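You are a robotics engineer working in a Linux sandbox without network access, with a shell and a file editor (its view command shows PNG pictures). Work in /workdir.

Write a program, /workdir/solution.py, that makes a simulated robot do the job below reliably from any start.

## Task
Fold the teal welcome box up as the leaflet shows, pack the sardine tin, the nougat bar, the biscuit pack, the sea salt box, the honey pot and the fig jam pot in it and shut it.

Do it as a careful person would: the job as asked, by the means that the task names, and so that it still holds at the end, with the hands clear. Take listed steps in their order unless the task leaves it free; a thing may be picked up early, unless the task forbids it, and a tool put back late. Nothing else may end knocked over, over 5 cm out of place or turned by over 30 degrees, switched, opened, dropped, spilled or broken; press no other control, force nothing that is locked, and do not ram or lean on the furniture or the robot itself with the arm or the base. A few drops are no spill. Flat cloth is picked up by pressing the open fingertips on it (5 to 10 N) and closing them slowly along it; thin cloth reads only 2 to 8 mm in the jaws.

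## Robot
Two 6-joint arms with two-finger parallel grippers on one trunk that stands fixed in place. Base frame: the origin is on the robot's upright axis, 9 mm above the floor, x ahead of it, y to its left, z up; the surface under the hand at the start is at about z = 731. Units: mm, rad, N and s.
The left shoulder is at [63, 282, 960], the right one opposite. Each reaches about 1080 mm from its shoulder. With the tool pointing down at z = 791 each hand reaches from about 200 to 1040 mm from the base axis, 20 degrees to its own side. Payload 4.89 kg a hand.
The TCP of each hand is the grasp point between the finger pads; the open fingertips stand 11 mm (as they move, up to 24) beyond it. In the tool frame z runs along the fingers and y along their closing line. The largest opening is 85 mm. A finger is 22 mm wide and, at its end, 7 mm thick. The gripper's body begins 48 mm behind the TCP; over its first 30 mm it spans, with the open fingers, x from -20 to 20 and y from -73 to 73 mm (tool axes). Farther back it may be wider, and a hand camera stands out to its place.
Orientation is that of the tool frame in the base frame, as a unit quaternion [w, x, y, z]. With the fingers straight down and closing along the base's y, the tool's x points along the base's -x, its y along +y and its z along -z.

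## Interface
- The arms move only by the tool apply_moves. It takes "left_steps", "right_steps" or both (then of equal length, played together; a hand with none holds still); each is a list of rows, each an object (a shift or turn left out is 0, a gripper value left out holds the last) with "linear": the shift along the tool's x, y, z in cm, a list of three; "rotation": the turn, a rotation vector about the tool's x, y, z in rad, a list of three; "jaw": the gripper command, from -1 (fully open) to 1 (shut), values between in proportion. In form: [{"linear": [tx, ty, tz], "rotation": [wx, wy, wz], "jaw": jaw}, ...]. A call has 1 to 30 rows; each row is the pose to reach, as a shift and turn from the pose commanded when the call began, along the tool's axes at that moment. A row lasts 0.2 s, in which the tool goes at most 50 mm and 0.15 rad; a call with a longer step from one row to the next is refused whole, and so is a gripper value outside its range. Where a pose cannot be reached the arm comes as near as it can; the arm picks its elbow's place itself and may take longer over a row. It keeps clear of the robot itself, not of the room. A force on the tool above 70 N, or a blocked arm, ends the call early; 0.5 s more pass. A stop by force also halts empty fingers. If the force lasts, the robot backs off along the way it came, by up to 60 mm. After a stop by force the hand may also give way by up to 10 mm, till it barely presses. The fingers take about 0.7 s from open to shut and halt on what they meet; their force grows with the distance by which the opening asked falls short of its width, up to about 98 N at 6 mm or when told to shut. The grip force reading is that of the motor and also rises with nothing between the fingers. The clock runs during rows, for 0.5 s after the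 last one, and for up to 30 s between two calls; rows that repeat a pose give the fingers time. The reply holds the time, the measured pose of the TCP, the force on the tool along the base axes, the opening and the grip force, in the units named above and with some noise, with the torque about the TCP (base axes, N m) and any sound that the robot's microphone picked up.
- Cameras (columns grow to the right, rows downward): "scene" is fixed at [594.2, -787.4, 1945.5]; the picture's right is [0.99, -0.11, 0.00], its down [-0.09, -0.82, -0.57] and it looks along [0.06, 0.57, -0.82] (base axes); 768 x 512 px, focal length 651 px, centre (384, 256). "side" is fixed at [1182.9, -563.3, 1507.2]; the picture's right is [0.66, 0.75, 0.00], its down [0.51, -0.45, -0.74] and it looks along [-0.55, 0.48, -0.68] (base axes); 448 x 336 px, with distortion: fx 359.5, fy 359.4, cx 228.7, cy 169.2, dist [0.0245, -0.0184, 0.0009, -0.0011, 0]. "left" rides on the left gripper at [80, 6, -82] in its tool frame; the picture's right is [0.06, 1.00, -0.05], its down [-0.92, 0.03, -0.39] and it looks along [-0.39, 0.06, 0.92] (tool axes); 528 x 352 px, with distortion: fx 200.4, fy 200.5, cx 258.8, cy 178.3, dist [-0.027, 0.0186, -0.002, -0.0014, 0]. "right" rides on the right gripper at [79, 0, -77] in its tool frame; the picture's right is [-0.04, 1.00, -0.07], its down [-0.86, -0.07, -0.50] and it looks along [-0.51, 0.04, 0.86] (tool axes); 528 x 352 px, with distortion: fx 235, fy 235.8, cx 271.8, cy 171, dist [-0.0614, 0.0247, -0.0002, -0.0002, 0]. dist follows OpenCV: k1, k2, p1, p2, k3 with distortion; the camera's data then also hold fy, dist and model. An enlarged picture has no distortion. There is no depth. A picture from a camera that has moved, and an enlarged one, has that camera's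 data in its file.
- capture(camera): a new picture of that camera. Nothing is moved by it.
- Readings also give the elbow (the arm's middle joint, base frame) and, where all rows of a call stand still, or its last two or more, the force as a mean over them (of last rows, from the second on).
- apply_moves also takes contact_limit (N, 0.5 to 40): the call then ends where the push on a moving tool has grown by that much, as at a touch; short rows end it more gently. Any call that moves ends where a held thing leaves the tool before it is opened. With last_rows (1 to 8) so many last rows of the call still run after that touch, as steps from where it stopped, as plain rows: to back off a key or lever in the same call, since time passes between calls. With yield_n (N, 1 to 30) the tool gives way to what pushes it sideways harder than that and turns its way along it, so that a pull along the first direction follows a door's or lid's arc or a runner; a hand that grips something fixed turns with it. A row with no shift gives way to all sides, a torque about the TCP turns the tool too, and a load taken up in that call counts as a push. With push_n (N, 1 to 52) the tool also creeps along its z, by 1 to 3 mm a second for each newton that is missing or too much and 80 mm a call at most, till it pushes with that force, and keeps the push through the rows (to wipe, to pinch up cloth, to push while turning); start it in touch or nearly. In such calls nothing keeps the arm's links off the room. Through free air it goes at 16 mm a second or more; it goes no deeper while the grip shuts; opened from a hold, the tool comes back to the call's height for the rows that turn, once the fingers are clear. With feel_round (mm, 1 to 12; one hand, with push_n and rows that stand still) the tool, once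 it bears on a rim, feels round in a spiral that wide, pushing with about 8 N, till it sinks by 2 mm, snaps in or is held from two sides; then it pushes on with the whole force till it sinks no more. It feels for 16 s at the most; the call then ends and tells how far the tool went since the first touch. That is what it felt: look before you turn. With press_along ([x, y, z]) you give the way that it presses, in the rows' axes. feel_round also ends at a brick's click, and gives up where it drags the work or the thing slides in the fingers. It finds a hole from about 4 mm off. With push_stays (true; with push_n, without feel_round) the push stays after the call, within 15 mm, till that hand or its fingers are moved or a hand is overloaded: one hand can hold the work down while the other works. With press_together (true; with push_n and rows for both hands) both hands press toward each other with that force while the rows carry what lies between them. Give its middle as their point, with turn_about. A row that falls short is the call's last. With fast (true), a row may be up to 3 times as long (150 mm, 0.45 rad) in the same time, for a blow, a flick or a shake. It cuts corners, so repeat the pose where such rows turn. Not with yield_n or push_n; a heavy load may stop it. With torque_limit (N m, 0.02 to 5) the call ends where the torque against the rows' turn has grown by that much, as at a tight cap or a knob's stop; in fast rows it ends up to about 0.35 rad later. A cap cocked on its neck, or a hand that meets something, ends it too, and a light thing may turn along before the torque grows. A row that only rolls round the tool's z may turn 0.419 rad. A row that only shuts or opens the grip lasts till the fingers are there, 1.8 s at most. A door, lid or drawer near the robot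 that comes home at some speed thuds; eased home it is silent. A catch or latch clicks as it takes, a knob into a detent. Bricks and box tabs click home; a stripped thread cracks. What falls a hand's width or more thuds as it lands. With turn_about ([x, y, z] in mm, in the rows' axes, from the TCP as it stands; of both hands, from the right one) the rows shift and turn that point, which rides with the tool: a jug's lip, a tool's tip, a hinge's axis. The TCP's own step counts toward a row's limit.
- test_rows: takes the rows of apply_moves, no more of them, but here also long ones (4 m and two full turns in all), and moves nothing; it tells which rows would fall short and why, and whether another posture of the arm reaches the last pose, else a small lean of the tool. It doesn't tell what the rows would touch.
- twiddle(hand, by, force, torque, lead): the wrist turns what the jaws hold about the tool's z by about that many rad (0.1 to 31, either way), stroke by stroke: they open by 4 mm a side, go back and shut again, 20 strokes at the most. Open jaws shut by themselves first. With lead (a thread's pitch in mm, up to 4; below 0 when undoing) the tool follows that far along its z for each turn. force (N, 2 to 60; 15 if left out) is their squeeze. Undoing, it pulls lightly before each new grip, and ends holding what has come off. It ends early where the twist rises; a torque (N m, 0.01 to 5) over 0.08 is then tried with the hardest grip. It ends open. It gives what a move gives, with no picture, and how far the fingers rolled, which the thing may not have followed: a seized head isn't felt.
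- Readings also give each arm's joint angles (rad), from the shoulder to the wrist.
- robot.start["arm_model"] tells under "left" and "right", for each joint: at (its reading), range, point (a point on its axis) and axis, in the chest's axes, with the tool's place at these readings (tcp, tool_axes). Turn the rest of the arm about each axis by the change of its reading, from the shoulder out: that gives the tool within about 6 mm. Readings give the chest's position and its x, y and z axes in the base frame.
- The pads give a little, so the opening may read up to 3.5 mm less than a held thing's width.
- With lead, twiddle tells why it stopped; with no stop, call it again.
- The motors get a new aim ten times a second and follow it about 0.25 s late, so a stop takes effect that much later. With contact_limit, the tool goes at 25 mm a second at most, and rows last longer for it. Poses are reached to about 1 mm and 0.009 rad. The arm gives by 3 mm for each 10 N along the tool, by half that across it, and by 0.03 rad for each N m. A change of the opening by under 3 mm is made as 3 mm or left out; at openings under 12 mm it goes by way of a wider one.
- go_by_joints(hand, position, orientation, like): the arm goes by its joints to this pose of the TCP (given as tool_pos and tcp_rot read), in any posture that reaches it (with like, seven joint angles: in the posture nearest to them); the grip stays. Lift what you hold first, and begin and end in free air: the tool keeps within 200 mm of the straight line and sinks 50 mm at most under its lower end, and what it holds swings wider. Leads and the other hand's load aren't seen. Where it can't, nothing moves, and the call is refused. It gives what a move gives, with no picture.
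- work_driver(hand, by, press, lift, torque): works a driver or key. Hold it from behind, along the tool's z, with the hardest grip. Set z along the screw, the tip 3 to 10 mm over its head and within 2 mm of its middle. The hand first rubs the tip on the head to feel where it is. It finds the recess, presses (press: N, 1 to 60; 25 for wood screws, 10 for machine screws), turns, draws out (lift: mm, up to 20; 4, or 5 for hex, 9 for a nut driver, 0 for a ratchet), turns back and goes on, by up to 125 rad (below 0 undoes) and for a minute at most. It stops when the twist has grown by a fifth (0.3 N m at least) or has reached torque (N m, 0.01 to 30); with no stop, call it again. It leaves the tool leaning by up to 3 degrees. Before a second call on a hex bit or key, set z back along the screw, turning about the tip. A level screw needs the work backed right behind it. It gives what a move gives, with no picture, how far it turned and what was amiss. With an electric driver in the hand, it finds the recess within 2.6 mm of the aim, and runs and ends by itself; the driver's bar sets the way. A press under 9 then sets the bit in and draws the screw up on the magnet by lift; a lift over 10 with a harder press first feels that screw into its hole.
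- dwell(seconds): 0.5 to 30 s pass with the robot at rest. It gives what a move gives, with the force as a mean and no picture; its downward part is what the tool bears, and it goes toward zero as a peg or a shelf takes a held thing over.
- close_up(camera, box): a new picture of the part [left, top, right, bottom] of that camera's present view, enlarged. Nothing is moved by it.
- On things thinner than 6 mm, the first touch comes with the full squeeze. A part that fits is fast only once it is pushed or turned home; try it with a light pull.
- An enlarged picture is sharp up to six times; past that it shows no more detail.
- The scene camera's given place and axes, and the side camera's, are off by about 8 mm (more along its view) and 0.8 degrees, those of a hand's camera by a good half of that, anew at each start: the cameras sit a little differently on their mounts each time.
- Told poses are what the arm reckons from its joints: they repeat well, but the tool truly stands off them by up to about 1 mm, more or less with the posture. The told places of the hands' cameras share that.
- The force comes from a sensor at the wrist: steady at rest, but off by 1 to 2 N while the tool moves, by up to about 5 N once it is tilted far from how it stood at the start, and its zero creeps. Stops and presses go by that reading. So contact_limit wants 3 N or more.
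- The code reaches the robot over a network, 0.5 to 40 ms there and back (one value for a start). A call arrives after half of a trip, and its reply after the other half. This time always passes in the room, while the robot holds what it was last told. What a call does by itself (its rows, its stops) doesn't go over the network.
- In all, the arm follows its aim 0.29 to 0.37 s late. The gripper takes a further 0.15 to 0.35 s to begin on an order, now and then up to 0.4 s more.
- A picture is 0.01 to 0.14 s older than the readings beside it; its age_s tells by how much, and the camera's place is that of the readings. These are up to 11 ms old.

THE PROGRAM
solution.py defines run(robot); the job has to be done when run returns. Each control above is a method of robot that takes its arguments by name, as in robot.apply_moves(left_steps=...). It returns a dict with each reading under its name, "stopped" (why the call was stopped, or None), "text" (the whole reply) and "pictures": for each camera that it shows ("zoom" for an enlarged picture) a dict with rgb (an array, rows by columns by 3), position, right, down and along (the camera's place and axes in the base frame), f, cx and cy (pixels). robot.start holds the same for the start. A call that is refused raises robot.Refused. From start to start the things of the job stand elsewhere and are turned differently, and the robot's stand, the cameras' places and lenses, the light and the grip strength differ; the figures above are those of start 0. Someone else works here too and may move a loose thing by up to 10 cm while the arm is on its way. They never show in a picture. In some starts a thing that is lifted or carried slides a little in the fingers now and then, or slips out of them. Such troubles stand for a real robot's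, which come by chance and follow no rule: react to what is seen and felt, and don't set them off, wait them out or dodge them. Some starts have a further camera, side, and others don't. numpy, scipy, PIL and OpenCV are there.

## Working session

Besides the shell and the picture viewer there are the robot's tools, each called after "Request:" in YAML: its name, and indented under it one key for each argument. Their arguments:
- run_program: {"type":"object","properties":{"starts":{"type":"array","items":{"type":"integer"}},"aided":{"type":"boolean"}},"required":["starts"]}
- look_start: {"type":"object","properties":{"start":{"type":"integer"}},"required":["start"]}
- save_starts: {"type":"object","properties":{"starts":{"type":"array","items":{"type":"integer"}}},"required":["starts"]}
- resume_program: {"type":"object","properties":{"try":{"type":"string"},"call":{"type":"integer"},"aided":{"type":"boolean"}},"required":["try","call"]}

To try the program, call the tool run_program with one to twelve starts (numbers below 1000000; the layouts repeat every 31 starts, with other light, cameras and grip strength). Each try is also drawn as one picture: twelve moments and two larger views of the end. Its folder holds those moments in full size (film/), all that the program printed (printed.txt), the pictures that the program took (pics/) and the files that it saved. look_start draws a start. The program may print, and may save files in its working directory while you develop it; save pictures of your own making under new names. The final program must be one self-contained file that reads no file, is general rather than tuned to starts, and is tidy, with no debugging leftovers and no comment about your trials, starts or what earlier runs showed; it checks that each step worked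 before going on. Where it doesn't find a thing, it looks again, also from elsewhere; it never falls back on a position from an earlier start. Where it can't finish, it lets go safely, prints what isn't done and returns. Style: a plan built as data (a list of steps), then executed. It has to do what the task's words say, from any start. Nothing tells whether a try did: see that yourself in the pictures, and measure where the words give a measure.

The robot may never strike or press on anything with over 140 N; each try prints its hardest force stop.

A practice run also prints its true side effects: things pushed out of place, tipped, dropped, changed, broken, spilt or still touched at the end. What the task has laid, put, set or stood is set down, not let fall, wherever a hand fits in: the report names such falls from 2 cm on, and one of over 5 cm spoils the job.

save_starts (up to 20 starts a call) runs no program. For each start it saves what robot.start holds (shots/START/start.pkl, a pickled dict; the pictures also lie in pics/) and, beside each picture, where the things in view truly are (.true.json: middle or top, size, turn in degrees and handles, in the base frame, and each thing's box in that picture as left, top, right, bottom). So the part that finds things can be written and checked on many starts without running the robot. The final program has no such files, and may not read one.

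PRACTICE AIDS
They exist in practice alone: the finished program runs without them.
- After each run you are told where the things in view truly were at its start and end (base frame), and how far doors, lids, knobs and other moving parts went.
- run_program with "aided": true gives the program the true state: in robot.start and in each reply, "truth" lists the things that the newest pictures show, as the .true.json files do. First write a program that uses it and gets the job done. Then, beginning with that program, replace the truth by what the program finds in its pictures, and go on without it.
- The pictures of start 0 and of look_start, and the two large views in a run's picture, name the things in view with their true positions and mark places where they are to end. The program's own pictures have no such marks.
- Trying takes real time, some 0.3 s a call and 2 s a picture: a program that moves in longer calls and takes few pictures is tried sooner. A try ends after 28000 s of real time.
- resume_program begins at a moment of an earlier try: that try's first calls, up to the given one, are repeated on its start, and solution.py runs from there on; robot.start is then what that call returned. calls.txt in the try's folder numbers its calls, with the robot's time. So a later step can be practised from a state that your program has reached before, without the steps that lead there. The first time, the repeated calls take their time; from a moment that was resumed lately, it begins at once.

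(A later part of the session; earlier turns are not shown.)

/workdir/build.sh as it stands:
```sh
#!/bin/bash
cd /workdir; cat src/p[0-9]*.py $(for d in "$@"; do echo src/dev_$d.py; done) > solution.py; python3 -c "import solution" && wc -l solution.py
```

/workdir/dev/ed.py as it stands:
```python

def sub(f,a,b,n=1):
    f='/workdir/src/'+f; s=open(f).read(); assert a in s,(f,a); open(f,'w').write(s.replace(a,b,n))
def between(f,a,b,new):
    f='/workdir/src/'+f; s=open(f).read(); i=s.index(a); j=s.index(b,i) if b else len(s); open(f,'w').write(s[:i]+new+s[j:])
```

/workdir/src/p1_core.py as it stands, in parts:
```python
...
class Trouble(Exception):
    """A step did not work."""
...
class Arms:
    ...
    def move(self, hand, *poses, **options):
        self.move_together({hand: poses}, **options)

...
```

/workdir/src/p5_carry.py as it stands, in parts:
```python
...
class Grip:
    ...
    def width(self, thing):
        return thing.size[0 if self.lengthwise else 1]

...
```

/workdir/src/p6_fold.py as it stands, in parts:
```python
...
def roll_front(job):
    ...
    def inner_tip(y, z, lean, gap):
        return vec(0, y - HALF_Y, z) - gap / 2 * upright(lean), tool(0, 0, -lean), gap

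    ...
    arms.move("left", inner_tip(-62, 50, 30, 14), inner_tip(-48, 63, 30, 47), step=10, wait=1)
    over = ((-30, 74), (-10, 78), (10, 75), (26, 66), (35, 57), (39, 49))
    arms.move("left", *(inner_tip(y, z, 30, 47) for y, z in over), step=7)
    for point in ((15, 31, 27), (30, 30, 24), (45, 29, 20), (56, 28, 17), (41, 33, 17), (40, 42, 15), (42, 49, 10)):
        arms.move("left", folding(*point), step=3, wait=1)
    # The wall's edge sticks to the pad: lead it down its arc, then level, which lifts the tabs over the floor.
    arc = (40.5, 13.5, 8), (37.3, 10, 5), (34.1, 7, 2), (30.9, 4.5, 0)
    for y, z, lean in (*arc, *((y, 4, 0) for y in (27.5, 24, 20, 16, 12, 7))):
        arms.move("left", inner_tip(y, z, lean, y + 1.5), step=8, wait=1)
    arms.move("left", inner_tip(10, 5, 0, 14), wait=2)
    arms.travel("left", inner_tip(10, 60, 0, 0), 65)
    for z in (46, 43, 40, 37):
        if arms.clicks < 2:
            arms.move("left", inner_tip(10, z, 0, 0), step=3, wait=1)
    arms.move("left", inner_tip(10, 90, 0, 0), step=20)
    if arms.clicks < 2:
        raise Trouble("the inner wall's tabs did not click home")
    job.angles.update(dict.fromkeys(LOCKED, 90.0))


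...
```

```bash
cd /workdir && cat src/p5_carry.py src/p7_plan.py
```

```text
# ---------------------------------------------------------------------------------- carrying things

SKEWS = 0, 12, -12, 24, -24  # of the jaws against a thing's faces, to get past its neighbours


@dataclass(frozen=True)
class Grip:
    """How a hand holds a thing: leaning about the closing line, with the fingers this far down its sides."""
    hand: str
    lean: float
    depth: float
    lengthwise: bool

    def width(self, thing):
        return thing.size[0 if self.lengthwise else 1]

    def span(self, thing, rot):
        """How wide the thing is between jaws that are turned this way."""
        square = np.hypot(*rot[:2, 1]) if thing.lid else abs(rot[:2, 1]).max()
        return self.width(thing) + 0.6 * np.degrees(np.arccos(min(square, 1)))

    def spins(self, thing):
        square = thing.size[0] < 1.1 * thing.size[1]
        return np.arange(0, 360, 15 if thing.lid else 90 if square else 180) + 90 * self.lengthwise

    def pose(self, thing, spin, play, side_lean=0.0):
        """The hand's pose in the thing's frame, open by `play` more than the thing is wide."""
        back = self.depth / 2 * np.tan(np.radians(self.lean))
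        tip = turn(Z, spin) @ vec(-back, 0, thing.size[2] - self.depth)
        return tip, turn(Z, spin) @ turn(X, side_lean) @ tool(0, self.lean), min(self.width(thing) + play, 85)


def grips(thing):
    """All grips worth trying with what speaks against each, the best first."""
    deepest = min(0.6 * thing.size[2], 20)
    depths = [deepest] + [depth for depth in (15, 11.5, 9) if depth < deepest - 1]
    ways = (False, True) if 1.1 * thing.size[1] < thing.size[0] < 73 else (False,)
    ranked = [(abs(lean) / 10 + (lean < 0) / 2 + (deepest - depth) / 3 + lengthwise, Grip(hand, lean, depth, lengthwise))
              for hand, lean, depth, lengthwise in product(HANDS, range(-54, 55, 6), depths, ways)]
    return sorted(ranked, key=lambda pair: pair[0])


def lifted(pose, height, gap=None):
    return pose[0] + height * Z, pose[1], gap


def fits(arms, hand, frame, pose, relief, margin, lift):
    return (arms.lack(hand, lifted(pose, lift, pose[2]), frame) < 0
            and relief.depth(hand_at(frame, pose), margin) < -1.5)


def way_to_take(arms, thing, grip, relief, skews):
    """The best pose in which to take the thing with this grip, as (cost, pose), or None."""
    def ways(skew, side_lean, play, margin):
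        for spin in grip.spins(thing):
            pose = grip.pose(thing, spin + skew, play + 0.6 * abs(skew) + 0.2 * abs(side_lean), side_lean)
            if fits(arms, grip.hand, thing.frame, pose, relief, margin, 20):
                yield abs(wrap(thing.frame.yaw + spin - home)) / 120, pose

    toward = arms.shoulder[grip.hand] - thing.frame.origin
    home = heading(toward)
    if np.hypot(*toward[:2]) > 990 + 5 * abs(grip.lean):
        return None
    tries = product((0,) if thing.lid else skews, (0, 6, -6, 12, -12), ((24, 6), (14, 3)))
    for cost, skew, side_lean, room in sorted((abs(skew) / 5 + abs(side_lean) / 2 + 1.5 * (room[0] < 20), skew, side_lean, room)
                                              for skew, side_lean, room in tries):
        best = min(ways(skew, side_lean, *room), key=lambda way: way[0], default=None)
        if best:
            return cost + best[0], best[1]


def plan_move(arms, thing, relief, places, margin, skews=(0,)):
    """The best (grip, pose to take, place, pose to put) that brings the thing to one of the places."""
    best, least = None, np.inf
    for cost, grip in grips(thing):
        if cost >= least:
            break
        take = way_to_take(arms, thing, grip, relief, skews)
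        if not take or cost + take[0] >= least:
            continue
        for (place_cost, place), spin, tilt in product(places, grip.spins(thing), (0, 6, -6)):
            home = heading(arms.shoulder[grip.hand] - place.origin)
            total = cost + take[0] + place_cost + abs(tilt) / 10 + abs(wrap(place.yaw + spin - home)) / 120
            if total < least:
                pose = grip.pose(thing, spin, 5, tilt)
                pose = lifted(pose, grip.width(thing) / 2 * abs(cos_sin(tilt)[1]), pose[2])
                if fits(arms, grip.hand, place, pose, relief, margin, 55):
                    best, least = (grip, take[1], place, pose), total
    return best


def take(job, name, plan_for):
    """Pick a thing up as plan_for(thing) says, looking again just before; returns the plan."""
    arms = job.arms
    for _ in range(4):
        view = find_near(job, name, job.things[name].frame.origin)
        if not view:
            find_thing(job, name)
            continue
        thing = job.things[name]
        plan = plan_for(thing)
        if not plan:
            return None
        grip, (tip, rot, gap) = plan[:2]

        def pose_at(thing):
            return arms.frame.from_base(thing.frame.to_base(tip)), arms.frame.rot.T @ thing.frame.rot @ rot, gap

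        fly(job, grip.hand, arms.within_reach(grip.hand, lifted(pose_at(thing), 55, gap)), job.relief())
        thing, share = fit_thing([view, job.look(grip.hand)], thing)
        if share < 0.6:
            continue
        if thing.lid:
            thing.frame.yaw = job.things[name].frame.yaw
        job.things[name], pose = thing, pose_at(thing)
        arms.move(grip.hand, lifted(pose, 20))
        if arms.lower(grip.hand, pose, 8) < 4 and squeeze(arms, grip.hand, pose, grip.span(thing, rot)):
            thing.size[:2] *= np.clip(arms.width(grip.hand) / grip.width(thing), 0.95, 1.03)
            job.carrier = grip.hand
            arms.move(grip.hand, lifted(pose, 20), step=10, carrying=True)
            return plan
        arms.move(grip.hand, (*arms.pose(grip.hand), gap), wait=3)
        arms.move(grip.hand, arms.within_reach(grip.hand, lifted(pose, 55)))
    raise Trouble(f"the {name} could not be gripped")


def squeeze(arms, hand, pose, width):
    """Close the jaws in fine steps till they just hold a thing of this width or somewhat less."""
    touched = False
    for gap in np.arange(width + 3, 0.6 * width, -0.45):
        # The jaws make no move under 3 mm, so each step sets out from a wider opening.
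        arms.move(hand, lifted(pose, 0, gap + 5), wait=1)
        arms.move(hand, lifted(pose, 0, gap), wait=2)
        touched |= arms.grip(hand) > 0.4
        if touched:
            # Pushed against the table, a thing that is held well does not slide in the fingers.
            free = arms.force(hand)
            arms.move(hand, lifted(pose, -3), wait=1)
            if (arms.force(hand) - free)[2] > 3 or arms.grip(hand) > 5:
                return True
    return False


def release(job, lift):
    arms, hand, job.carrier = job.arms, job.carrier, None
    pose = arms.pose(hand)
    arms.move(hand, lifted(pose, 0, arms.width(hand) + 5), wait=3)
    arms.move(hand, lifted(pose, lift), step=20)


def put(job, name, grip, place, pose):
    """Carry the held thing to a place and set it down; in the box, the place follows the box."""
    arms, hand, thing = job.arms, grip.hand, job.things[name]
    foot, yaw = arms.frame.from_base(place.origin), place.yaw - arms.frame.yaw
    tip, rot = arms.frame.from_base(place.to_base(pose[0])), arms.frame.rot.T @ place.rot @ pose[1]
    fly(job, hand, (tip + 55 * Z, rot, None), job.relief(name), thing.size[2] - grip.depth, step=30, carrying=True)
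    if foot[2] > 1:
        job.eyes.track_box(hand)
    # A thing that has slid along the fingers meets a neighbour on its way down: try a little to either side.
    for nudge in (0, 5, -5, 10, -10):
        pose = tip + nudge * unit(rot[:, 0] * (1, 1, 0)), rot, None
        arms.move(hand, lifted(pose, 55), step=20, carrying=True)
        short = arms.lower(hand, lifted(pose, -2), 4, carrying=True)
        if short < 12:
            break
    release(job, 55 - short)
    thing.frame = Frame(arms.frame.to_base(foot + (short >= 12) * short * Z), arms.frame.yaw + yaw)
    if short >= 12:
        raise Trouble(f"the {name} rests on something else")


def slots(frame, thing, sizes):
    """Where in the box a thing may go, clear of the flap and the wings, as (cost, frame)."""
    length, width = thing.size[:2]
    behind = 78 - sizes["nougat bar"][1]
    pot = max(sizes["honey pot"][1], sizes["fig jam pot"][1])
    front = np.clip(behind - pot - 9 - sizes["sardine tin"][1], -62, -55)
    middle = (front + sizes["sardine tin"][1] + behind) / 2
    places = {"sardine tin": [(length / 2 - 83, front + width / 2)],
              "nougat bar": [(-24, 78 - width / 2)],
              "biscuit pack": [(82 - length / 2, width / 2 - 54)],
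              "sea salt box": [(55, 38), (55, 54)],
              "honey pot": [(-55, middle)],
              "fig jam pot": [(3, middle), (-3, middle)]}[thing.name]
    return [(rank / 2, frame.moved(x, y, z=CARD)) for rank, (x, y) in enumerate(places)]


def spare_places(arms, thing, table, relief, wanted):
    """Nearby free places on the table, as (cost, frame), at which wanted(thing) holds."""
    spots = grid_around(thing.frame.origin, 330, 330)[::5, ::5].reshape(-1, 3)
    spots[:, 2] = arms.frame.origin[2]
    margin = int(thing.size[1] / 2 + 14)
    spots = spots[(outside(spots, table) < -50) & (relief.depth(spots[:, None], margin) < 1)]
    places = []
    for spot in sorted(spots, key=lambda spot: np.linalg.norm(spot - thing.frame.origin)):
        toward = min((shoulder - spot for shoulder in arms.shoulder.values()), key=np.linalg.norm)
        if np.hypot(*toward[:2]) > 950 or any(np.linalg.norm(spot - place.origin) < 35 for _, place in places):
            continue
        for yaw in (0, 45, -45, 90):
            there = replace(thing, frame=Frame(spot, heading(toward) + yaw))
            if relief.depth(there.rim(), 12) < 1 and wanted(there):
                places.append((np.linalg.norm(spot - thing.frame.origin) / 100, there.frame))
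                break
        if len(places) == 6:
            break
    return places


def handy(arms, thing, relief):
    """Whether the nearer hand can take the thing squarely, with about the lean that packing needs."""
    hand = min(HANDS, key=lambda hand: np.linalg.norm(arms.shoulder[hand] - thing.frame.origin))
    grip = Grip(hand, 15, 0.5 * thing.size[2], False)
    return any(fits(arms, hand, thing.frame, grip.pose(thing, spin, 24), relief, 6, 30) for spin in grip.spins(thing))


def move_aside(job, name, wanted):
    def plan_for(thing):
        relief = job.relief(name)
        places = spare_places(job.arms, thing, job.table_outline, relief, wanted)
        return plan_move(job.arms, thing, relief, places, 4, SKEWS)

    plan = take(job, name, plan_for)
    if not plan:
        raise Trouble(f"there is no way to move the {name}")
    put(job, name, plan[0], *plan[2:])


def lies_in_box(job, name):
    """Whether the thing is seen on the box's floor, clear of where the flap and the wings go."""
    frame = job.arms.frame
    seen = any(find_near(job, name, point) for point in (job.things[name].frame.origin, frame.to_base(CARD * Z)))
    return seen and outside(frame.from_base(job.things[name].footprint()), rectangle(-90, 90, -68, 84)).max() < 0


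def pack(job, name):
    arms = job.arms

    def plan_for(thing):
        sizes = {other.name: other.size for other in job.things.values()}
        return plan_move(arms, thing, job.relief(name), slots(arms.frame, thing, sizes), 1)

    plan = take(job, name, plan_for)
    if not plan:
        relief = job.relief(name)
        move_aside(job, name, lambda thing: handy(arms, thing, relief))
        plan = take(job, name, plan_for)
    if not plan:
        raise Trouble(f"there is no way to bring the {name} into the box")
    put(job, name, plan[0], *plan[2:])
    if not lies_in_box(job, name):
        raise Trouble(f"the {name} is not seen in its place in the box")


# ---------------------------------------------------------------------------------- making room

OPEN_BOX = {**dict.fromkeys(PANELS, 90.0), "floor": 0.0, "back wall": 25.0, "lid": 8.0, "flap": 58.0}
WORK_ZONES = [rectangle(-150, 150, -146, 143), rectangle(-97, 97, -196, 343), rectangle(-136, 136, 140, 290),
              rectangle(-60, 60, -228, 385), rectangle(-186, 186, -100, 100)]


def in_the_way(thing, start, goal):
    """Whether the thing lies where the blank is slid along or where the hands work on it."""
    rim = thing.rim()
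    on_the_way = [Frame(start.origin + share * (goal.origin - start.origin), start.yaw + share * (goal.yaw - start.yaw))
                  for share in (0.35, 0.7)]
    return any(outside(frame.from_base(rim), zone).min() < 0 for frame, zone in
               [(start, rectangle(100, 186, -90, 0)), *product(on_the_way, WORK_ZONES[:3]), *product([goal], WORK_ZONES)])


def farthest_poses():
    """The poses that stretch the arms most; of each list of (hand, pose), one has to be reached."""
    poses = {"left": [pry_poses("left")["front"], (vec(0, -45, 80), tool(), 20), (vec(0, -167, 65), tool(0, 0, -30), 47),
                      (vec(-140, -115, 85), tool(0, 21), 0), (vec(-55, 60, 75), tool(0, 24), 45),
                      (vec(-137, 40, 205), wing_tool(-1, 21), 0), (vec(-135, 150, 210), wing_tool(-1, 21), 0),
                      (vec(0, -167, 110), tool(-90), 26), (vec(0, -55, 105), tool(-90), 0)],
             "right": [pry_poses("right")["lid"], (vec(0, 360, 70), turn(X, -35) @ tool(-90), 26),
                       (vec(-140, 115, 85), tool(0, 21), 0), (vec(-45, -36, 75), tool(0, 24), 50),
                       (vec(0, 320, 25), tool(0, 0, 52), 0), (vec(0, 290, 130), tool(0, 0, 51), 85)]}
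    return [[(hand, pry_poses(hand)["far side"]) for hand in HANDS],
            *([(hand, pose)] for hand in HANDS for pose in poses[hand])]


def room_to_edge(job, frame):
    """How far the box's floor lies inside the table's outline."""
    return -outside(frame.to_base(raised(PANELS["floor"][2], 0)), job.table_outline).max()


def work_place(job):
    """The nearest place for the blank at which both hands reach all of their work."""
    arms, start = job.arms, job.arms.frame
    fixtures = Relief(job.fixtures, start)
    blank = raised(np.vstack([rim_points(outline, 15)[0] for _, _, outline in PANELS.values()]), 2)
    needs = farthest_poses()
    shifts = sorted((np.hypot(x, y) + 2.5 * abs(yaw), x, y, yaw) for x, y, yaw in
                    product(range(0, 121, 10), range(-100, 101, 10), range(-28, 29, 4)))
    best, least = None, np.inf
    for cost, *shift in shifts:
        if cost >= least:
            break
        goal = start.moved(*shift)
        reached = []
        for ways in needs:
            lack, pose = min(((arms.lack(hand, pose, goal), pose) for hand, pose in ways), key=lambda way: way[0])
            if lack > -6:
                break
            reached.append(hand_at(goal, pose))
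        else:
            cost += 40 * sum(in_the_way(thing, start, goal) for thing in job.things.values())
            cost += 200 * sum(fixtures.depth(points, 4) > 1 for points in [goal.to_base(blank), *reached])
            cost += 10 * max(0, 25 - room_to_edge(job, goal))
            if cost < least:
                best, least = goal, cost
    if not best:
        raise Trouble("the box lies out of reach")
    return best


def make_room(job):
    """Choose where to fold the box, and move aside what is in the way or could not be reached later."""
    arms, start = job.arms, job.arms.frame
    goal = job.work_place = work_place(job)
    for name in sorted(THINGS, key=lambda name: job.things[name].frame.origin[0]):
        thing = job.things[name]
        later = Relief(job.fixtures, goal, OPEN_BOX, [other for other in job.things.values() if other is not thing])
        reached = any(way_to_take(arms, thing, grip, later, SKEWS) for _, grip in grips(thing))
        if in_the_way(thing, start, goal) or not reached:
            move_aside(job, name, lambda there: handy(arms, there, later) and not in_the_way(
                replace(there, size=there.size + 16), start, goal))
            arms.rest(*HANDS)

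# ---------------------------------------------------------------------------------- the plan

# What to do, how often to try it, the function that does it, and its arguments.
PLAN = [
    ("find the flat box", 3, find_blank),
    ("find the table and the things on it", 1, map_table),
    ("make room to work", 3, make_room),
    ("fold the near side up", 2, fold_side, "near side", 1),
    ("draw the box within reach", 2, draw_closer),
    ("fold the far side up", 2, fold_side, "far side", -1),
    ("turn the far front ear in", 2, fold_ear, "far front ear", -1, "left"),
    ("turn the near front ear in", 2, fold_ear, "near front ear", 1, "left"),
    ("raise the front wall", 2, raise_front),
    ("roll the inner wall over the ears", 3, roll_front),
    ("turn the far back ear in", 2, fold_ear, "far back ear", -1, "right"),
    ("turn the near back ear in", 2, fold_ear, "near back ear", 1, "right"),
    ("raise the back wall", 2, raise_back),
    ("take the lid up", 2, take_lid),
    ("fold the far wing in", 2, fold_wing, "far wing", -1),
    ("fold the near wing in", 2, fold_wing, "near wing", 1),
    ("fold the flap", 1, fold_flap),
    *((f"pack the {name}", 4, pack, name) for name in THINGS),
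    ("shut the lid", 3, shut_lid),
    ("leave the box clear of the table's edge", 1, push_back),
]


def hands_off(job):
    """Stop pressing on the box and set down what is being carried."""
    arms = job.arms
    for hand in HANDS:
        arms.lift_off(hand)
    if job.carrier:
        tip, rot = arms.pose(job.carrier)
        arms.lower(job.carrier, (vec(*tip[:2], 5), rot, None), 4)
        release(job, 40)


def attempt(job, tries, action, arguments):
    for tries_left in reversed(range(tries)):
        try:
            return action(job, *arguments)
        except Trouble as trouble:
            if isinstance(trouble, Dropped):
                job.carrier = None
            if not tries_left:
                raise
            print(f"Trying again: {trouble}.")
            hands_off(job)


def open_jaws(job):
    arms = job.arms
    for hand in HANDS:
        if arms.width(hand) > arms.gap[hand] + 1:
            arms.settle(hand)
            arms.move(hand, (*arms.pose(hand), arms.width(hand) + 15), wait=4)
            arms.move(hand, arms.within_reach(hand, lifted(arms.pose(hand), 80)), step=15, wait=2)


def withdraw(job):
    job.arms.rest(*HANDS, height=270)


def run(robot):
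    job = Job(robot)
    for number, (_, tries, action, *arguments) in enumerate(PLAN):
        try:
            attempt(job, tries, action, arguments)
        except (Trouble, robot.Refused) as trouble:
            print(f"Stopped: {trouble}. Not done: {'; '.join(step[0] for step in PLAN[number:])}.")
            break
    else:
        print("The box is folded, packed and shut.")
    for action in (hands_off, open_jaws, withdraw):
        with suppress(Trouble, robot.Refused):
            attempt(job, 2, action, ())
```

```bash
cd /workdir && python3 - <<'E'
exec(open('/workdir/dev/ed.py').read())
sub('p6_fold.py','''        arms.move("left", inner_tip(y, z, lean, y + 1.5), step=8, wait=1)
''','''        arms.move("left", inner_tip(y, z, lean, y + 1.5), step=8, wait=1)
        if arms.width("left") > y + 8:
            arms.move("left", inner_tip(42, 10, 0, 55), step=8, wait=3)
            arms.move("left", inner_tip(42, 100, 0, 55), step=15)
            raise Trouble("the inner wall has jammed")
''')
E
./build.sh log b
```

```text
1990 solution.py
```

Request:
run_program:
  starts: [0,29,19,5,22,16,24,8]
  aided: true

```text
start 0: the program ran to its end; ended at 1151 s after 719 calls; force stops 0; side effects: none; picture: runs/066_start0/film.png
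truly, at the start (base frame, mm): teal welcome box middle [733.0, 115.0, 733.0], turned -147.0 degrees; sardine tin middle [670.0, 377.0, 743.0], turned -80.0 degrees; teal welcome box inside top [734.0, 113.0, 734.0], turned -147.0 degrees; nougat bar middle [782.0, -407.0, 742.0], turned 5.0 degrees; biscuit pack middle [744.0, -329.0, 745.0], turned 122.0 degrees; sea salt box middle [598.0, 366.0, 748.0], turned -25.0 degrees; honey pot middle [649.0, 533.0, 749.0], turned 168.0 degrees; fig jam pot middle [857.0, -305.0, 749.0], turned -38.0 degrees; teal welcome box inner wall middle [642.0, 254.0, 733.0], turned to -0.0 degrees (shut 90.0, open 0.0); teal welcome box wall top middle [657.0, 231.0, 733.0], turned to -0.0 degrees (shut 90.0, open 0.0); teal welcome box front wall middle [672.0, 208.0, 733.0], turned to -0.0 degrees (shut 90.0, open 0.0); teal welcome box left front ear middle [773.0, 275.0, 733.0], turned to -0.0 degrees (shut 90.0, open 0.0); teal welcome box right front ear middle [570.0, 142.0, 733.0], turned to -0.0 degrees (shut 90.0, open 0.0); teal welcome box right lid wing middle [762.0, -130.0, 733.0], turned to 0.0 degrees (shut 90.0, open 0.0); teal welcome box left side middle [835.0, 181.0, 733.0], turned to 0.0 degrees (shut 90.0, open 0.0); teal welcome box right back ear middle [693.0, -44.0, 733.0], turned to 0.0 degrees (shut 90.0, open 0.0)
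truly, at the end (base frame, mm): teal welcome box middle [739.0, 104.0, 733.0], turned -159.0 degrees; sardine tin middle [765.0, 150.0, 746.0], turned -158.0 degrees; teal welcome box inside top [739.0, 103.0, 734.0], turned -159.0 degrees; nougat bar middle [780.0, 64.0, 745.0], turned 25.0 degrees; biscuit pack middle [685.0, 119.0, 748.0], turned -158.0 degrees; sea salt box middle [701.0, 51.0, 751.0], turned 21.0 degrees; honey pot middle [795.0, 113.0, 752.0], turned 89.0 degrees; fig jam pot middle [741.0, 86.0, 752.0], turned -61.0 degrees; teal welcome box wall top middle [708.0, 182.0, 782.0], turned to 81.4 degrees (shut 90.0, open 0.0); teal welcome box front wall middle [707.0, 185.0, 757.0], turned to 89.5 degrees (shut 90.0, open 0.0); teal welcome box lid flap middle [711.0, 175.0, 763.0], turned to 90.3 degrees (shut 90.0, open 0.0); teal welcome box right front ear middle [645.0, 157.0, 758.0], turned to 89.6 degrees (shut 90.0, open 0.0); teal welcome box inner wall middle [710.0, 178.0, 759.0], turned to 97.6 degrees (shut 90.0, open 0.0); teal welcome box left front ear middle [771.0, 206.0, 757.0], turned to 89.6 degrees (shut 90.0, open 0.0); tennis ball middle [872.0, 479.0, 768.0], turned -95.0 degrees
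truly, parts that move: teal welcome box inner wall turns from 90 (shut) to 0 (open) degrees: -0 at the start, -0 to 108.7 on the way, 97.6 at the end; teal welcome box wall top turns from 90 (shut) to 0 (open) degrees: -0 at the start, -0 to 98.5 on the way, 81.4 at the end; teal welcome box front wall turns from 90 (shut) to 0 (open) degrees: -0 at the start, -0 to 90.6 on the way, 89.5 at the end; teal welcome box left front ear turns from 90 (shut) to 0 (open) degrees: -0 at the start, -60.4 to 112.7 on the way, 89.6 at the end; teal welcome box right front ear turns from 90 (shut) to 0 (open) degrees: -0 at the start, -62 to 113.4 on the way, 89.6 at the end; teal welcome box right lid wing turns from 90 (shut) to 0 (open) degrees: 0 at the start, 0 to 102.5 on the way, 87.7 at the end; teal welcome box left side turns from 90 (shut) to 0 (open) degrees: 0 at the start, 0 to 156.3 on the way, 90 at the end; teal welcome box right back ear turns from 90 (shut) to 0 (open) degrees: 0 at the start, -62 to 115.7 on the way, 83.8 at the end
The box is folded, packed and shut.

start 29: the program ran to its end; ended at 995 s after 563 calls; force stops 1, the hardest at 70 N; side effects: none; picture: runs/066_start29/film.png
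truly, at the start (base frame, mm): teal welcome box middle [826.0, -82.0, 741.0], turned 136.0 degrees; sardine tin middle [749.0, -461.0, 750.0], turned 32.0 degrees; teal welcome box inside top [824.0, -83.0, 742.0], turned 136.0 degrees; nougat bar middle [659.0, -557.0, 751.0], turned 23.0 degrees; biscuit pack middle [801.0, 197.0, 755.0], turned 145.0 degrees; sea salt box middle [861.0, 263.0, 755.0], turned -89.0 degrees; honey pot middle [1051.0, 257.0, 758.0], turned 176.0 degrees; fig jam pot middle [750.0, -650.0, 758.0], turned 122.0 degrees; teal welcome box lid flap middle [604.0, -311.0, 741.0], turned to 0.0 degrees (shut 90.0, open 0.0); teal welcome box right lid wing middle [592.0, -163.0, 741.0], turned to 0.0 degrees (shut 90.0, open 0.0); teal welcome box lid middle [674.0, -238.0, 741.0], turned to 0.0 degrees (shut 90.0, open 0.0); teal welcome box left lid wing middle [752.0, -317.0, 741.0], turned to 0.0 degrees (shut 90.0, open 0.0); teal welcome box right back ear middle [662.0, -77.0, 741.0], turned to 0.0 degrees (shut 90.0, open 0.0); teal welcome box right side middle [739.0, 2.0, 741.0], turned to 0.0 degrees (shut 90.0, open 0.0); teal welcome box back wall middle [748.0, -162.0, 741.0], turned to -0.0 degrees (shut 90.0, open 0.0); teal welcome box right front ear middle [817.0, 83.0, 741.0], turned to -0.0 degrees (shut 90.0, open 0.0)
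truly, at the end (base frame, mm): teal welcome box middle [772.0, -48.0, 741.0], turned 164.0 degrees; sardine tin middle [821.0, -30.0, 753.0], turned -16.0 degrees; nougat bar middle [778.0, -114.0, 754.0], turned -15.0 degrees; biscuit pack middle [735.0, -5.0, 758.0], turned 164.0 degrees; sea salt box middle [710.0, -69.0, 758.0], turned -106.0 degrees; honey pot middle [821.0, -80.0, 761.0], turned 98.0 degrees; fig jam pot middle [762.0, -69.0, 761.0], turned -170.0 degrees
truly, parts that move: teal welcome box lid flap turns from 90 (shut) to 0 (open) degrees: 0 at the start, -2 to 115.3 on the way, 87.3 at the end; teal welcome box right lid wing turns from 90 (shut) to 0 (open) degrees: 0 at the start, 0 to 87.7 on the way, 87.7 at the end; teal welcome box lid turns from 90 (shut) to 0 (open) degrees: 0 at the start, 0 to 92.2 on the way, 92.2 at the end; teal welcome box left lid wing turns from 90 (shut) to 0 (open) degrees: 0 at the start, 0 to 105.8 on the way, 87.8 at the end; teal welcome box right back ear turns from 90 (shut) to 0 (open) degrees: 0 at the start, -49.7 to 115.4 on the way, 88.6 at the end; teal welcome box right side turns from 90 (shut) to 0 (open) degrees: 0 at the start, 0 to 153.3 on the way, 89.2 at the end; teal welcome box back wall turns from 90 (shut) to 0 (open) degrees: -0 at the start, -0 to 90.5 on the way, 87.3 at the end; teal welcome box right front ear turns from 90 (shut) to 0 (open) degrees: -0 at the start, -49.8 to 112.1 on the way, 89.6 at the end
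Trying again: stopped in row 3 (right hand): the force on the tool passed its limit at 70 N (the readings are from after the stop); the commanded pose is now the measured one.
The box is folded, packed and shut.

start 19: the program ran to its end; ended at 991 s after 544 calls; force stops 0; side effects: none; picture: runs/066_start19/film.png
truly, at the start (base frame, mm): teal welcome box middle [816.0, -23.0, 741.0], turned 178.0 degrees; sardine tin middle [754.0, -429.0, 750.0], turned 56.0 degrees; teal welcome box inside top [816.0, -25.0, 743.0], turned 178.0 degrees; nougat bar middle [852.0, 351.0, 751.0], turned -97.0 degrees; biscuit pack middle [971.0, -387.0, 754.0], turned -66.0 degrees; sea salt box middle [784.0, 457.0, 758.0], turned -87.0 degrees; honey pot middle [1078.0, -278.0, 758.0], turned 135.0 degrees; fig jam pot middle [912.0, 477.0, 758.0], turned -153.0 degrees; teal welcome box right lid wing middle [697.0, -240.0, 741.0], turned to 0.0 degrees (shut 90.0, open 0.0); teal welcome box right back ear middle [691.0, -130.0, 741.0], turned to 0.0 degrees (shut 90.0, open 0.0); teal welcome box lid flap middle [804.0, -342.0, 741.0], turned to 0.0 degrees (shut 90.0, open 0.0); teal welcome box lid middle [808.0, -241.0, 741.0], turned to 0.0 degrees (shut 90.0, open 0.0); teal welcome box back wall middle [812.0, -135.0, 741.0], turned to -0.0 degrees (shut 90.0, open 0.0); teal welcome box right side middle [695.0, -19.0, 741.0], turned to 0.0 degrees (shut 90.0, open 0.0); teal welcome box right front ear middle [699.0, 93.0, 741.0], turned to -0.0 degrees (shut 90.0, open 0.0); teal welcome box left lid wing middle [919.0, -248.0, 741.0], turned to 0.0 degrees (shut 90.0, open 0.0)
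truly, at the end (base frame, mm): teal welcome box middle [839.0, -52.0, 741.0], turned 153.0 degrees; sardine tin middle [889.0, -42.0, 753.0], turned -27.0 degrees; teal welcome box inside top [838.0, -54.0, 743.0], turned 153.0 degrees; nougat bar middle [832.0, -118.0, 754.0], turned 153.0 degrees; biscuit pack middle [810.0, 1.0, 757.0], turned -27.0 degrees; sea salt box middle [772.0, -60.0, 761.0], turned -117.0 degrees; honey pot middle [877.0, -95.0, 761.0], turned 167.0 degrees; fig jam pot middle [825.0, -67.0, 761.0], turned 165.0 degrees
truly, parts that move: teal welcome box right lid wing turns from 90 (shut) to 0 (open) degrees: 0 at the start, 0 to 102.8 on the way, 87.7 at the end; teal welcome box right back ear turns from 90 (shut) to 0 (open) degrees: 0 at the start, -66.6 to 89.6 on the way, 89.6 at the end; teal welcome box lid flap turns from 90 (shut) to 0 (open) degrees: 0 at the start, -2.1 to 114.5 on the way, 90.1 at the end; teal welcome box lid turns from 90 (shut) to 0 (open) degrees: 0 at the start, -1.8 to 90 on the way, 90 at the end; teal welcome box back wall turns from 90 (shut) to 0 (open) degrees: -0 at the start, -0.3 to 90.6 on the way, 90 at the end; teal welcome box right side turns from 90 (shut) to 0 (open) degrees: 0 at the start, 0 to 158.4 on the way, 89.2 at the end; teal welcome box right front ear turns from 90 (shut) to 0 (open) degrees: -0 at the start, -66.6 to 112.6 on the way, 89.6 at the end; teal welcome box left lid wing turns from 90 (shut) to 0 (open) degrees: 0 at the start, 0 to 108.1 on the way, 89.1 at the end
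Trying again: the inner wall's tabs did not click home.
The box is folded, packed and shut.

start 5: the program ran to its end; ended at 564 s after 290 calls; force stops 0; side effects: none; picture: runs/066_start5/film.png
truly, at the start (base frame, mm): teal welcome box middle [798.0, 41.0, 742.0], turned 169.0 degrees; sardine tin middle [810.0, -365.0, 753.0], turned -141.0 degrees; teal welcome box inside top [797.0, 39.0, 744.0], turned 169.0 degrees; nougat bar middle [700.0, -348.0, 752.0], turned -55.0 degrees; biscuit pack middle [795.0, -507.0, 755.0], turned -29.0 degrees; sea salt box middle [732.0, 326.0, 759.0], turned -52.0 degrees; honey pot middle [947.0, 237.0, 761.0], turned 71.0 degrees; fig jam pot middle [739.0, 406.0, 761.0], turned 61.0 degrees; teal welcome box right lid wing middle [646.0, -153.0, 742.0], turned to 0.0 degrees (shut 90.0, open 0.0); teal welcome box lid flap middle [735.0, -272.0, 742.0], turned to 0.0 degrees (shut 90.0, open 0.0); teal welcome box lid middle [755.0, -172.0, 742.0], turned to 0.0 degrees (shut 90.0, open 0.0); teal welcome box right back ear middle [657.0, -44.0, 742.0], turned to 0.0 degrees (shut 90.0, open 0.0); teal welcome box back wall middle [776.0, -68.0, 742.0], turned to -0.0 degrees (shut 90.0, open 0.0); teal welcome box left lid wing middle [863.0, -197.0, 742.0], turned to 0.0 degrees (shut 90.0, open 0.0); teal welcome box right front ear middle [701.0, 175.0, 742.0], turned to -0.0 degrees (shut 90.0, open 0.0); teal welcome box right side middle [679.0, 65.0, 742.0], turned to 0.0 degrees (shut 90.0, open 0.0)
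truly, at the end (base frame, mm): teal welcome box middle [778.0, 39.0, 742.0], turned 148.0 degrees; sardine tin middle [829.0, 44.0, 756.0], turned 148.0 degrees; teal welcome box inside top [777.0, 38.0, 744.0], turned 148.0 degrees; nougat bar middle [700.0, -348.0, 752.0], turned -55.0 degrees; biscuit pack middle [795.0, -507.0, 755.0], turned -29.0 degrees; sea salt box middle [732.0, 326.0, 759.0], turned -52.0 degrees; honey pot middle [947.0, 237.0, 761.0], turned 71.0 degrees; fig jam pot middle [739.0, 406.0, 761.0], turned 61.0 degrees; teal welcome box lid flap middle [631.0, -196.0, 857.0], turned to 57.4 degrees (shut 90.0, open 0.0); teal welcome box left lid wing middle [752.0, -178.0, 816.0], turned to 87.4 degrees (shut 90.0, open 0.0); teal welcome box lid middle [670.0, -135.0, 797.0], turned to 10.3 degrees (shut 90.0, open 0.0); teal welcome box right lid wing middle [593.0, -80.0, 816.0], turned to 84.5 degrees (shut 90.0, open 0.0)
truly, parts that move: teal welcome box right lid wing turns from 90 (shut) to 0 (open) degrees: 0 at the start, 0 to 102.5 on the way, 84.5 at the end; teal welcome box lid flap turns from 90 (shut) to 0 (open) degrees: 0 at the start, -1 to 115.1 on the way, 57.4 at the end; teal welcome box lid turns from 90 (shut) to 0 (open) degrees: 0 at the start, 0 to 29.9 on the way, 10.3 at the end; teal welcome box right back ear turns from 90 (shut) to 0 (open) degrees: 0 at the start, -60.3 to 115.8 on the way, 83.9 at the end; teal welcome box back wall turns from 90 (shut) to 0 (open) degrees: -0 at the start, -0 to 66.4 on the way, 18.5 at the end; teal welcome box left lid wing turns from 90 (shut) to 0 (open) degrees: 0 at the start, 0 to 106.9 on the way, 87.4 at the end; teal welcome box right front ear turns from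 90 (shut) to 0 (open) degrees: -0 at the start, -60.4 to 112.3 on the way, 89.9 at the end; teal welcome box right side turns from 90 (shut) to 0 (open) degrees: 0 at the start, 0 to 156.4 on the way, 88.7 at the end
Trying again: the sardine tin is not seen in its place in the box.
Trying again: there is no way to move the sardine tin.
Trying again: there is no way to move the sardine tin.
Stopped: there is no way to move the sardine tin. Not done: pack the sardine tin; pack the nougat bar; pack the biscuit pack; pack the sea salt box; pack the honey pot; pack the fig jam pot; shut the lid; leave the box clear of the table's edge.

start 22: the program ran to its end; ended at 872 s after 486 calls; force stops 0; side effects: none; picture: runs/066_start22/film.png
truly, at the start (base frame, mm): teal welcome box middle [816.0, -71.0, 744.0], turned 154.0 degrees; sardine tin middle [879.0, -403.0, 753.0], turned -174.0 degrees; teal welcome box inside top [815.0, -72.0, 745.0], turned 154.0 degrees; nougat bar middle [862.0, 201.0, 754.0], turned -107.0 degrees; biscuit pack middle [846.0, -617.0, 757.0], turned 32.0 degrees; sea salt box middle [753.0, 232.0, 760.0], turned 8.0 degrees; honey pot middle [831.0, 361.0, 761.0], turned 23.0 degrees; fig jam pot middle [772.0, -512.0, 761.0], turned -26.0 degrees; teal welcome box lid flap middle [678.0, -358.0, 744.0], turned to 0.0 degrees (shut 90.0, open 0.0); teal welcome box right lid wing middle [621.0, -221.0, 744.0], turned to 0.0 degrees (shut 90.0, open 0.0); teal welcome box lid middle [722.0, -266.0, 744.0], turned to 0.0 degrees (shut 90.0, open 0.0); teal welcome box left lid wing middle [821.0, -317.0, 744.0], turned to 0.0 degrees (shut 90.0, open 0.0); teal welcome box back wall middle [768.0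, -171.0, 744.0], turned to -0.0 degrees (shut 90.0, open 0.0); teal welcome box right back ear middle [659.0, -118.0, 744.0], turned to 0.0 degrees (shut 90.0, open 0.0); teal welcome box left back ear middle [877.0, -223.0, 744.0], turned to 0.0 degrees (shut 90.0, open 0.0)
truly, at the end (base frame, mm): teal welcome box middle [766.0, -63.0, 744.0], turned 166.0 degrees; sardine tin middle [814.0, -42.0, 756.0], turned 165.0 degrees; nougat bar middle [775.0, -128.0, 757.0], turned 165.0 degrees; biscuit pack middle [726.0, -18.0, 760.0], turned -14.0 degrees; sea salt box middle [704.0, -85.0, 763.0], turned -15.0 degrees; honey pot middle [814.0, -94.0, 764.0], turned -59.0 degrees; fig jam pot middle [757.0, -81.0, 764.0], turned -41.0 degrees; teal welcome box right back ear middle [678.0, -127.0, 769.0], turned to 89.4 degrees (shut 90.0, open 0.0)
truly, parts that move: teal welcome box lid flap turns from 90 (shut) to 0 (open) degrees: 0 at the start, -1 to 116.4 on the way, 87 at the end; teal welcome box right lid wing turns from 90 (shut) to 0 (open) degrees: 0 at the start, 0 to 102 on the way, 87.8 at the end; teal welcome box lid turns from 90 (shut) to 0 (open) degrees: 0 at the start, -1.1 to 92.7 on the way, 92.7 at the end; teal welcome box left lid wing turns from 90 (shut) to 0 (open) degrees: 0 at the start, 0 to 109.7 on the way, 87.8 at the end; teal welcome box back wall turns from 90 (shut) to 0 (open) degrees: -0 at the start, -0.3 to 90.5 on the way, 87.4 at the end; teal welcome box right back ear turns from 90 (shut) to 0 (open) degrees: 0 at the start, -68.9 to 115.7 on the way, 89.4 at the end; teal welcome box left back ear turns from 90 (shut) to 0 (open) degrees: 0 at the start, -64.3 to 117.3 on the way, 88.6 at the end; teal welcome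 box right side turns from 90 (shut) to 0 (open) degrees: 0 at the start, 0 to 158.8 on the way, 89.3 at the end
The box is folded, packed and shut.

start 16: the program ran to its end; ended at 1075 s after 579 calls; force stops 0; side effects: none; picture: runs/066_start16/film.png
truly, at the start (base frame, mm): teal welcome box middle [736.0, -135.0, 736.0], turned 176.0 degrees; sardine tin middle [601.0, -516.0, 746.0], turned -57.0 degrees; teal welcome box inside top [736.0, -136.0, 738.0], turned 176.0 degrees; nougat bar middle [803.0, 115.0, 747.0], turned -80.0 degrees; biscuit pack middle [680.0, 99.0, 750.0], turned -136.0 degrees; sea salt box middle [625.0, -715.0, 751.0], turned 103.0 degrees; honey pot middle [674.0, 240.0, 752.0], turned -146.0 degrees; fig jam pot middle [797.0, -654.0, 752.0], turned -18.0 degrees; teal welcome box right front ear middle [624.0, -14.0, 736.0], turned to -0.0 degrees (shut 90.0, open 0.0); teal welcome box inner wall middle [749.0, 31.0, 736.0], turned to -0.0 degrees (shut 90.0, open 0.0); teal welcome box wall top middle [747.0, 4.0, 736.0], turned to -0.0 degrees (shut 90.0, open 0.0); teal welcome box front wall middle [745.0, -24.0, 736.0], turned to -0.0 degrees (shut 90.0, open 0.0); teal welcome box right side middle [616.0, -126.0, 736.0], turned to 0.0 degrees (shut 90.0, open 0.0); teal welcome box right lid wing middle [609.0, -346.0, 736.0], turned to 0.0 degrees (shut 90.0, open 0.0); teal welcome box left front ear middle [865.0, -31.0, 736.0], turned to -0.0 degrees (shut 90.0, open 0.0); teal welcome box lid flap middle [713.0, -453.0, 736.0], turned to 0.0 degrees (shut 90.0, open 0.0)
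truly, at the end (base frame, mm): teal welcome box middle [710.0, -136.0, 736.0], turned -180.0 degrees; sardine tin middle [751.0, -103.0, 749.0], turned 0.0 degrees; nougat bar middle [735.0, -197.0, 750.0], turned -180.0 degrees; biscuit pack middle [660.0, -103.0, 753.0], turned -180.0 degrees; sea salt box middle [655.0, -174.0, 754.0], turned 90.0 degrees; honey pot middle [766.0, -154.0, 755.0], turned -104.0 degrees; fig jam pot middle [706.0, -154.0, 755.0], turned -14.0 degrees; teal welcome box right back ear middle [641.0, -220.0, 761.0], turned to 89.4 degrees (shut 90.0, open 0.0); teal welcome box back wall middle [710.0, -223.0, 761.0], turned to 87.7 degrees (shut 90.0, open 0.0); teal welcome box lid middle [710.0, -143.0, 786.0], turned to 91.9 degrees (shut 90.0, open 0.0); teal welcome box right lid wing middle [617.0, -140.0, 767.0], turned to 87.7 degrees (shut 90.0, open 0.0); teal welcome box left back ear middle [780.0, -219.0, 761.0], turned to 89.4 degrees (shut 90.0, open 0.0); teal welcome box right side middle [613.0, -136.0, 761.0], turned to 89.2 degrees (shut 90.0, open 0.0)
truly, parts that move: teal welcome box right front ear turns from 90 (shut) to 0 (open) degrees: -0 at the start, -62.8 to 113.1 on the way, 89.6 at the end; teal welcome box inner wall turns from 90 (shut) to 0 (open) degrees: -0 at the start, -0 to 104.4 on the way, 98.3 at the end; teal welcome box wall top turns from 90 (shut) to 0 (open) degrees: -0 at the start, -0 to 98.6 on the way, 80.7 at the end; teal welcome box front wall turns from 90 (shut) to 0 (open) degrees: -0 at the start, -0 to 90.7 on the way, 89.5 at the end; teal welcome box right side turns from 90 (shut) to 0 (open) degrees: 0 at the start, 0 to 157.1 on the way, 89.2 at the end; teal welcome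 box right lid wing turns from 90 (shut) to 0 (open) degrees: 0 at the start, 0 to 105.8 on the way, 87.7 at the end; teal welcome box left front ear turns from 90 (shut) to 0 (open) degrees: -0 at the start, -54.6 to 115 on the way, 89.6 at the end; teal welcome box lid flap turns from 90 (shut) to 0 (open) degrees: 0 at the start, -1.2 to 115.8 on the way, 87.7 at the end
The box is folded, packed and shut.

start 24: the program ran to its end; ended at 485 s after 255 calls; force stops 0; side effects: none; picture: runs/066_start24/film.png
truly, at the start (base frame, mm): teal welcome box middle [814.0, 162.0, 748.0], turned 176.0 degrees; sardine tin middle [811.0, 483.0, 757.0], turned 103.0 degrees; teal welcome box inside top [814.0, 160.0, 749.0], turned 176.0 degrees; nougat bar middle [813.0, -259.0, 757.0], turned 79.0 degrees; biscuit pack middle [704.0, -193.0, 761.0], turned -22.0 degrees; sea salt box middle [901.0, 437.0, 763.0], turned -5.0 degrees; honey pot middle [711.0, -373.0, 764.0], turned -128.0 degrees; fig jam pot middle [916.0, 529.0, 764.0], turned 157.0 degrees; teal welcome box right lid wing middle [688.0, -51.0, 748.0], turned to 0.0 degrees (shut 90.0, open 0.0); teal welcome box lid flap middle [793.0, -156.0, 748.0], turned to 0.0 degrees (shut 90.0, open 0.0); teal welcome box right back ear middle [686.0, 59.0, 748.0], turned to 0.0 degrees (shut 90.0, open 0.0); teal welcome box lid middle [799.0, -55.0, 748.0], turned to 0.0 degrees (shut 90.0, open 0.0); teal welcome box back wall middle [806.0, 51.0, 748.0], turned to -0.0 degrees (shut 90.0, open 0.0); teal welcome box right side middle [693.0, 170.0, 748.0], turned to 0.0 degrees (shut 90.0, open 0.0); teal welcome box left lid wing middle [910.0, -65.0, 748.0], turned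 to 0.0 degrees (shut 90.0, open 0.0); teal welcome box left back ear middle [927.0, 43.0, 748.0], turned to 0.0 degrees (shut 90.0, open 0.0)
truly, at the end (base frame, mm): teal welcome box middle [778.0, 135.0, 748.0], turned -176.0 degrees; sardine tin middle [811.0, 483.0, 757.0], turned 103.0 degrees; teal welcome box inside top [778.0, 133.0, 749.0], turned -176.0 degrees; nougat bar middle [726.0, -281.0, 757.0], turned 11.0 degrees; biscuit pack middle [675.0, -207.0, 761.0], turned -71.0 degrees; sea salt box middle [901.0, 437.0, 763.0], turned -5.0 degrees; honey pot middle [711.0, -373.0, 764.0], turned -128.0 degrees; fig jam pot middle [916.0, 529.0, 764.0], turned 157.0 degrees; teal welcome box wall top middle [769.0, 251.0, 790.0], turned to 35.9 degrees (shut 90.0, open 0.0); teal welcome box inner wall middle [771.0, 228.0, 799.0], turned to 79.0 degrees (shut 90.0, open 0.0); teal welcome box right front ear middle [703.0, 215.0, 774.0], turned to 85.5 degrees (shut 90.0, open 0.0); teal welcome box front wall middle [770.0, 236.0, 767.0], turned to 52.2 degrees (shut 90.0, open 0.0)
truly, parts that move: teal welcome box right lid wing turns from 90 (shut) to 0 (open) degrees: 0 at the start, 0 to 0 on the way, 0 at the end; teal welcome box lid flap turns from 90 (shut) to 0 (open) degrees: 0 at the start, 0 to 0 on the way, -0 at the end; teal welcome box right back ear turns from 90 (shut) to 0 (open) degrees: 0 at the start, -60.7 to 0 on the way, -32.2 at the end; teal welcome box lid turns from 90 (shut) to 0 (open) degrees: 0 at the start, 0 to 0 on the way, -0 at the end; teal welcome box back wall turns from 90 (shut) to 0 (open) degrees: -0 at the start, -0 to 0.1 on the way, 0 at the end; teal welcome box right side turns from 90 (shut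) to 0 (open) degrees: 0 at the start, 0 to 156.5 on the way, 87.5 at the end; teal welcome box left lid wing turns from 90 (shut) to 0 (open) degrees: 0 at the start, 0 to 0 on the way, 0 at the end; teal welcome box left back ear turns from 90 (shut) to 0 (open) degrees: 0 at the start, -58.5 to 0 on the way, -31.4 at the end
Trying again: the inner wall has jammed.
Trying again: the inner wall has jammed.
Stopped: the inner wall has jammed. Not done: roll the inner wall over the ears; turn the far back ear in; turn the near back ear in; raise the back wall; take the lid up; fold the far wing in; fold the near wing in; fold the flap; pack the sardine tin; pack the nougat bar; pack the biscuit pack; pack the sea salt box; pack the honey pot; pack the fig jam pot; shut the lid; leave the box clear of the table's edge.

start 8: the program ran to its end; ended at 1080 s after 632 calls; force stops 0; side effects: none; picture: runs/066_start8/film.png
truly, at the start (base frame, mm): teal welcome box middle [766.0, 94.0, 743.0], turned 165.0 degrees; sardine tin middle [1032.0, 308.0, 753.0], turned -3.0 degrees; teal welcome box inside top [766.0, 92.0, 744.0], turned 165.0 degrees; nougat bar middle [881.0, -466.0, 752.0], turned 13.0 degrees; biscuit pack middle [845.0, 335.0, 757.0], turned 149.0 degrees; sea salt box middle [922.0, -155.0, 758.0], turned 169.0 degrees; honey pot middle [795.0, 427.0, 759.0], turned -42.0 degrees; fig jam pot middle [652.0, -294.0, 759.0], turned -98.0 degrees; teal welcome box lid flap middle [686.0, -214.0, 743.0], turned to 0.0 degrees (shut 90.0, open 0.0); teal welcome box right front ear middle [678.0, 233.0, 743.0], turned to -0.0 degrees (shut 90.0, open 0.0); teal welcome box inner wall middle [808.0, 255.0, 743.0],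 turned to -0.0 degrees (shut 90.0, open 0.0); teal welcome box wall top middle [801.0, 229.0, 743.0], turned to -0.0 degrees (shut 90.0, open 0.0); teal welcome box lid middle [711.0, -116.0, 743.0], turned to -0.0 degrees (shut 90.0, open 0.0); teal welcome box front wall middle [794.0, 202.0, 743.0], turned to -0.0 degrees (shut 90.0, open 0.0); teal welcome box right lid wing middle [603.0, -91.0, 743.0], turned to 0.0 degrees (shut 90.0, open 0.0); teal welcome box left lid wing middle [818.0, -147.0, 743.0], turned to 0.0 degrees (shut 90.0, open 0.0)
truly, at the end (base frame, mm): teal welcome box middle [749.0, 101.0, 743.0], turned 172.0 degrees; sardine tin middle [796.0, 125.0, 756.0], turned -8.0 degrees; teal welcome box inside top [749.0, 99.0, 744.0], turned 172.0 degrees; nougat bar middle [765.0, 36.0, 755.0], turned -8.0 degrees; biscuit pack middle [703.0, 140.0, 760.0], turned 173.0 degrees; honey pot middle [802.0, 76.0, 762.0], turned -134.0 degrees; fig jam pot middle [744.0, 80.0, 762.0], turned -62.0 degrees; teal welcome box right front ear middle [693.0, 192.0, 767.0], turned to 89.6 degrees (shut 90.0, open 0.0); teal welcome box wall top middle [760.0, 183.0, 792.0], turned to 80.6 degrees (shut 90.0, open 0.0); teal welcome box front wall middle [761.0, 187.0, 767.0], turned to 89.5 degrees (shut 90.0, open 0.0); teal welcome box lid flap middle [759.0, 175.0, 772.0], turned to 87.1 degrees (shut 90.0, open 0.0); teal welcome box inner wall middle [760.0, 180.0, 769.0], turned to 98.5 degrees (shut 90.0, open 0.0)
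truly, parts that move: teal welcome box lid flap turns from 90 (shut) to 0 (open) degrees: 0 at the start, -2.1 to 115.9 on the way, 87.1 at the end; teal welcome box right front ear turns from 90 (shut) to 0 (open) degrees: -0 at the start, -73.4 to 111.7 on the way, 89.6 at the end; teal welcome box inner wall turns from 90 (shut) to 0 (open) degrees: -0 at the start, -0 to 101.5 on the way, 98.5 at the end; teal welcome box wall top turns from 90 (shut) to 0 (open) degrees: -0 at the start, -0 to 97.7 on the way, 80.6 at the end; teal welcome box lid turns from 90 (shut) to 0 (open) degrees: -0 at the start, -0.1 to 92.6 on the way, 92.6 at the end; teal welcome box front wall turns from 90 (shut) to 0 (open) degrees: -0 at the start, -0 to 90.7 on the way, 89.5 at the end; teal welcome box right lid wing turns from 90 (shut) to 0 (open) degrees: 0 at the start, 0 to 102.1 on the way, 87.8 at the end; teal welcome box left lid wing turns from 90 (shut) to 0 (open) degrees: 0 at the start, 0 to 105.5 on the way, 87.8 at the end
Trying again: the near side does not stay up.
Trying again: it slipped out of the fingers.
The box is folded, packed and shut.
```

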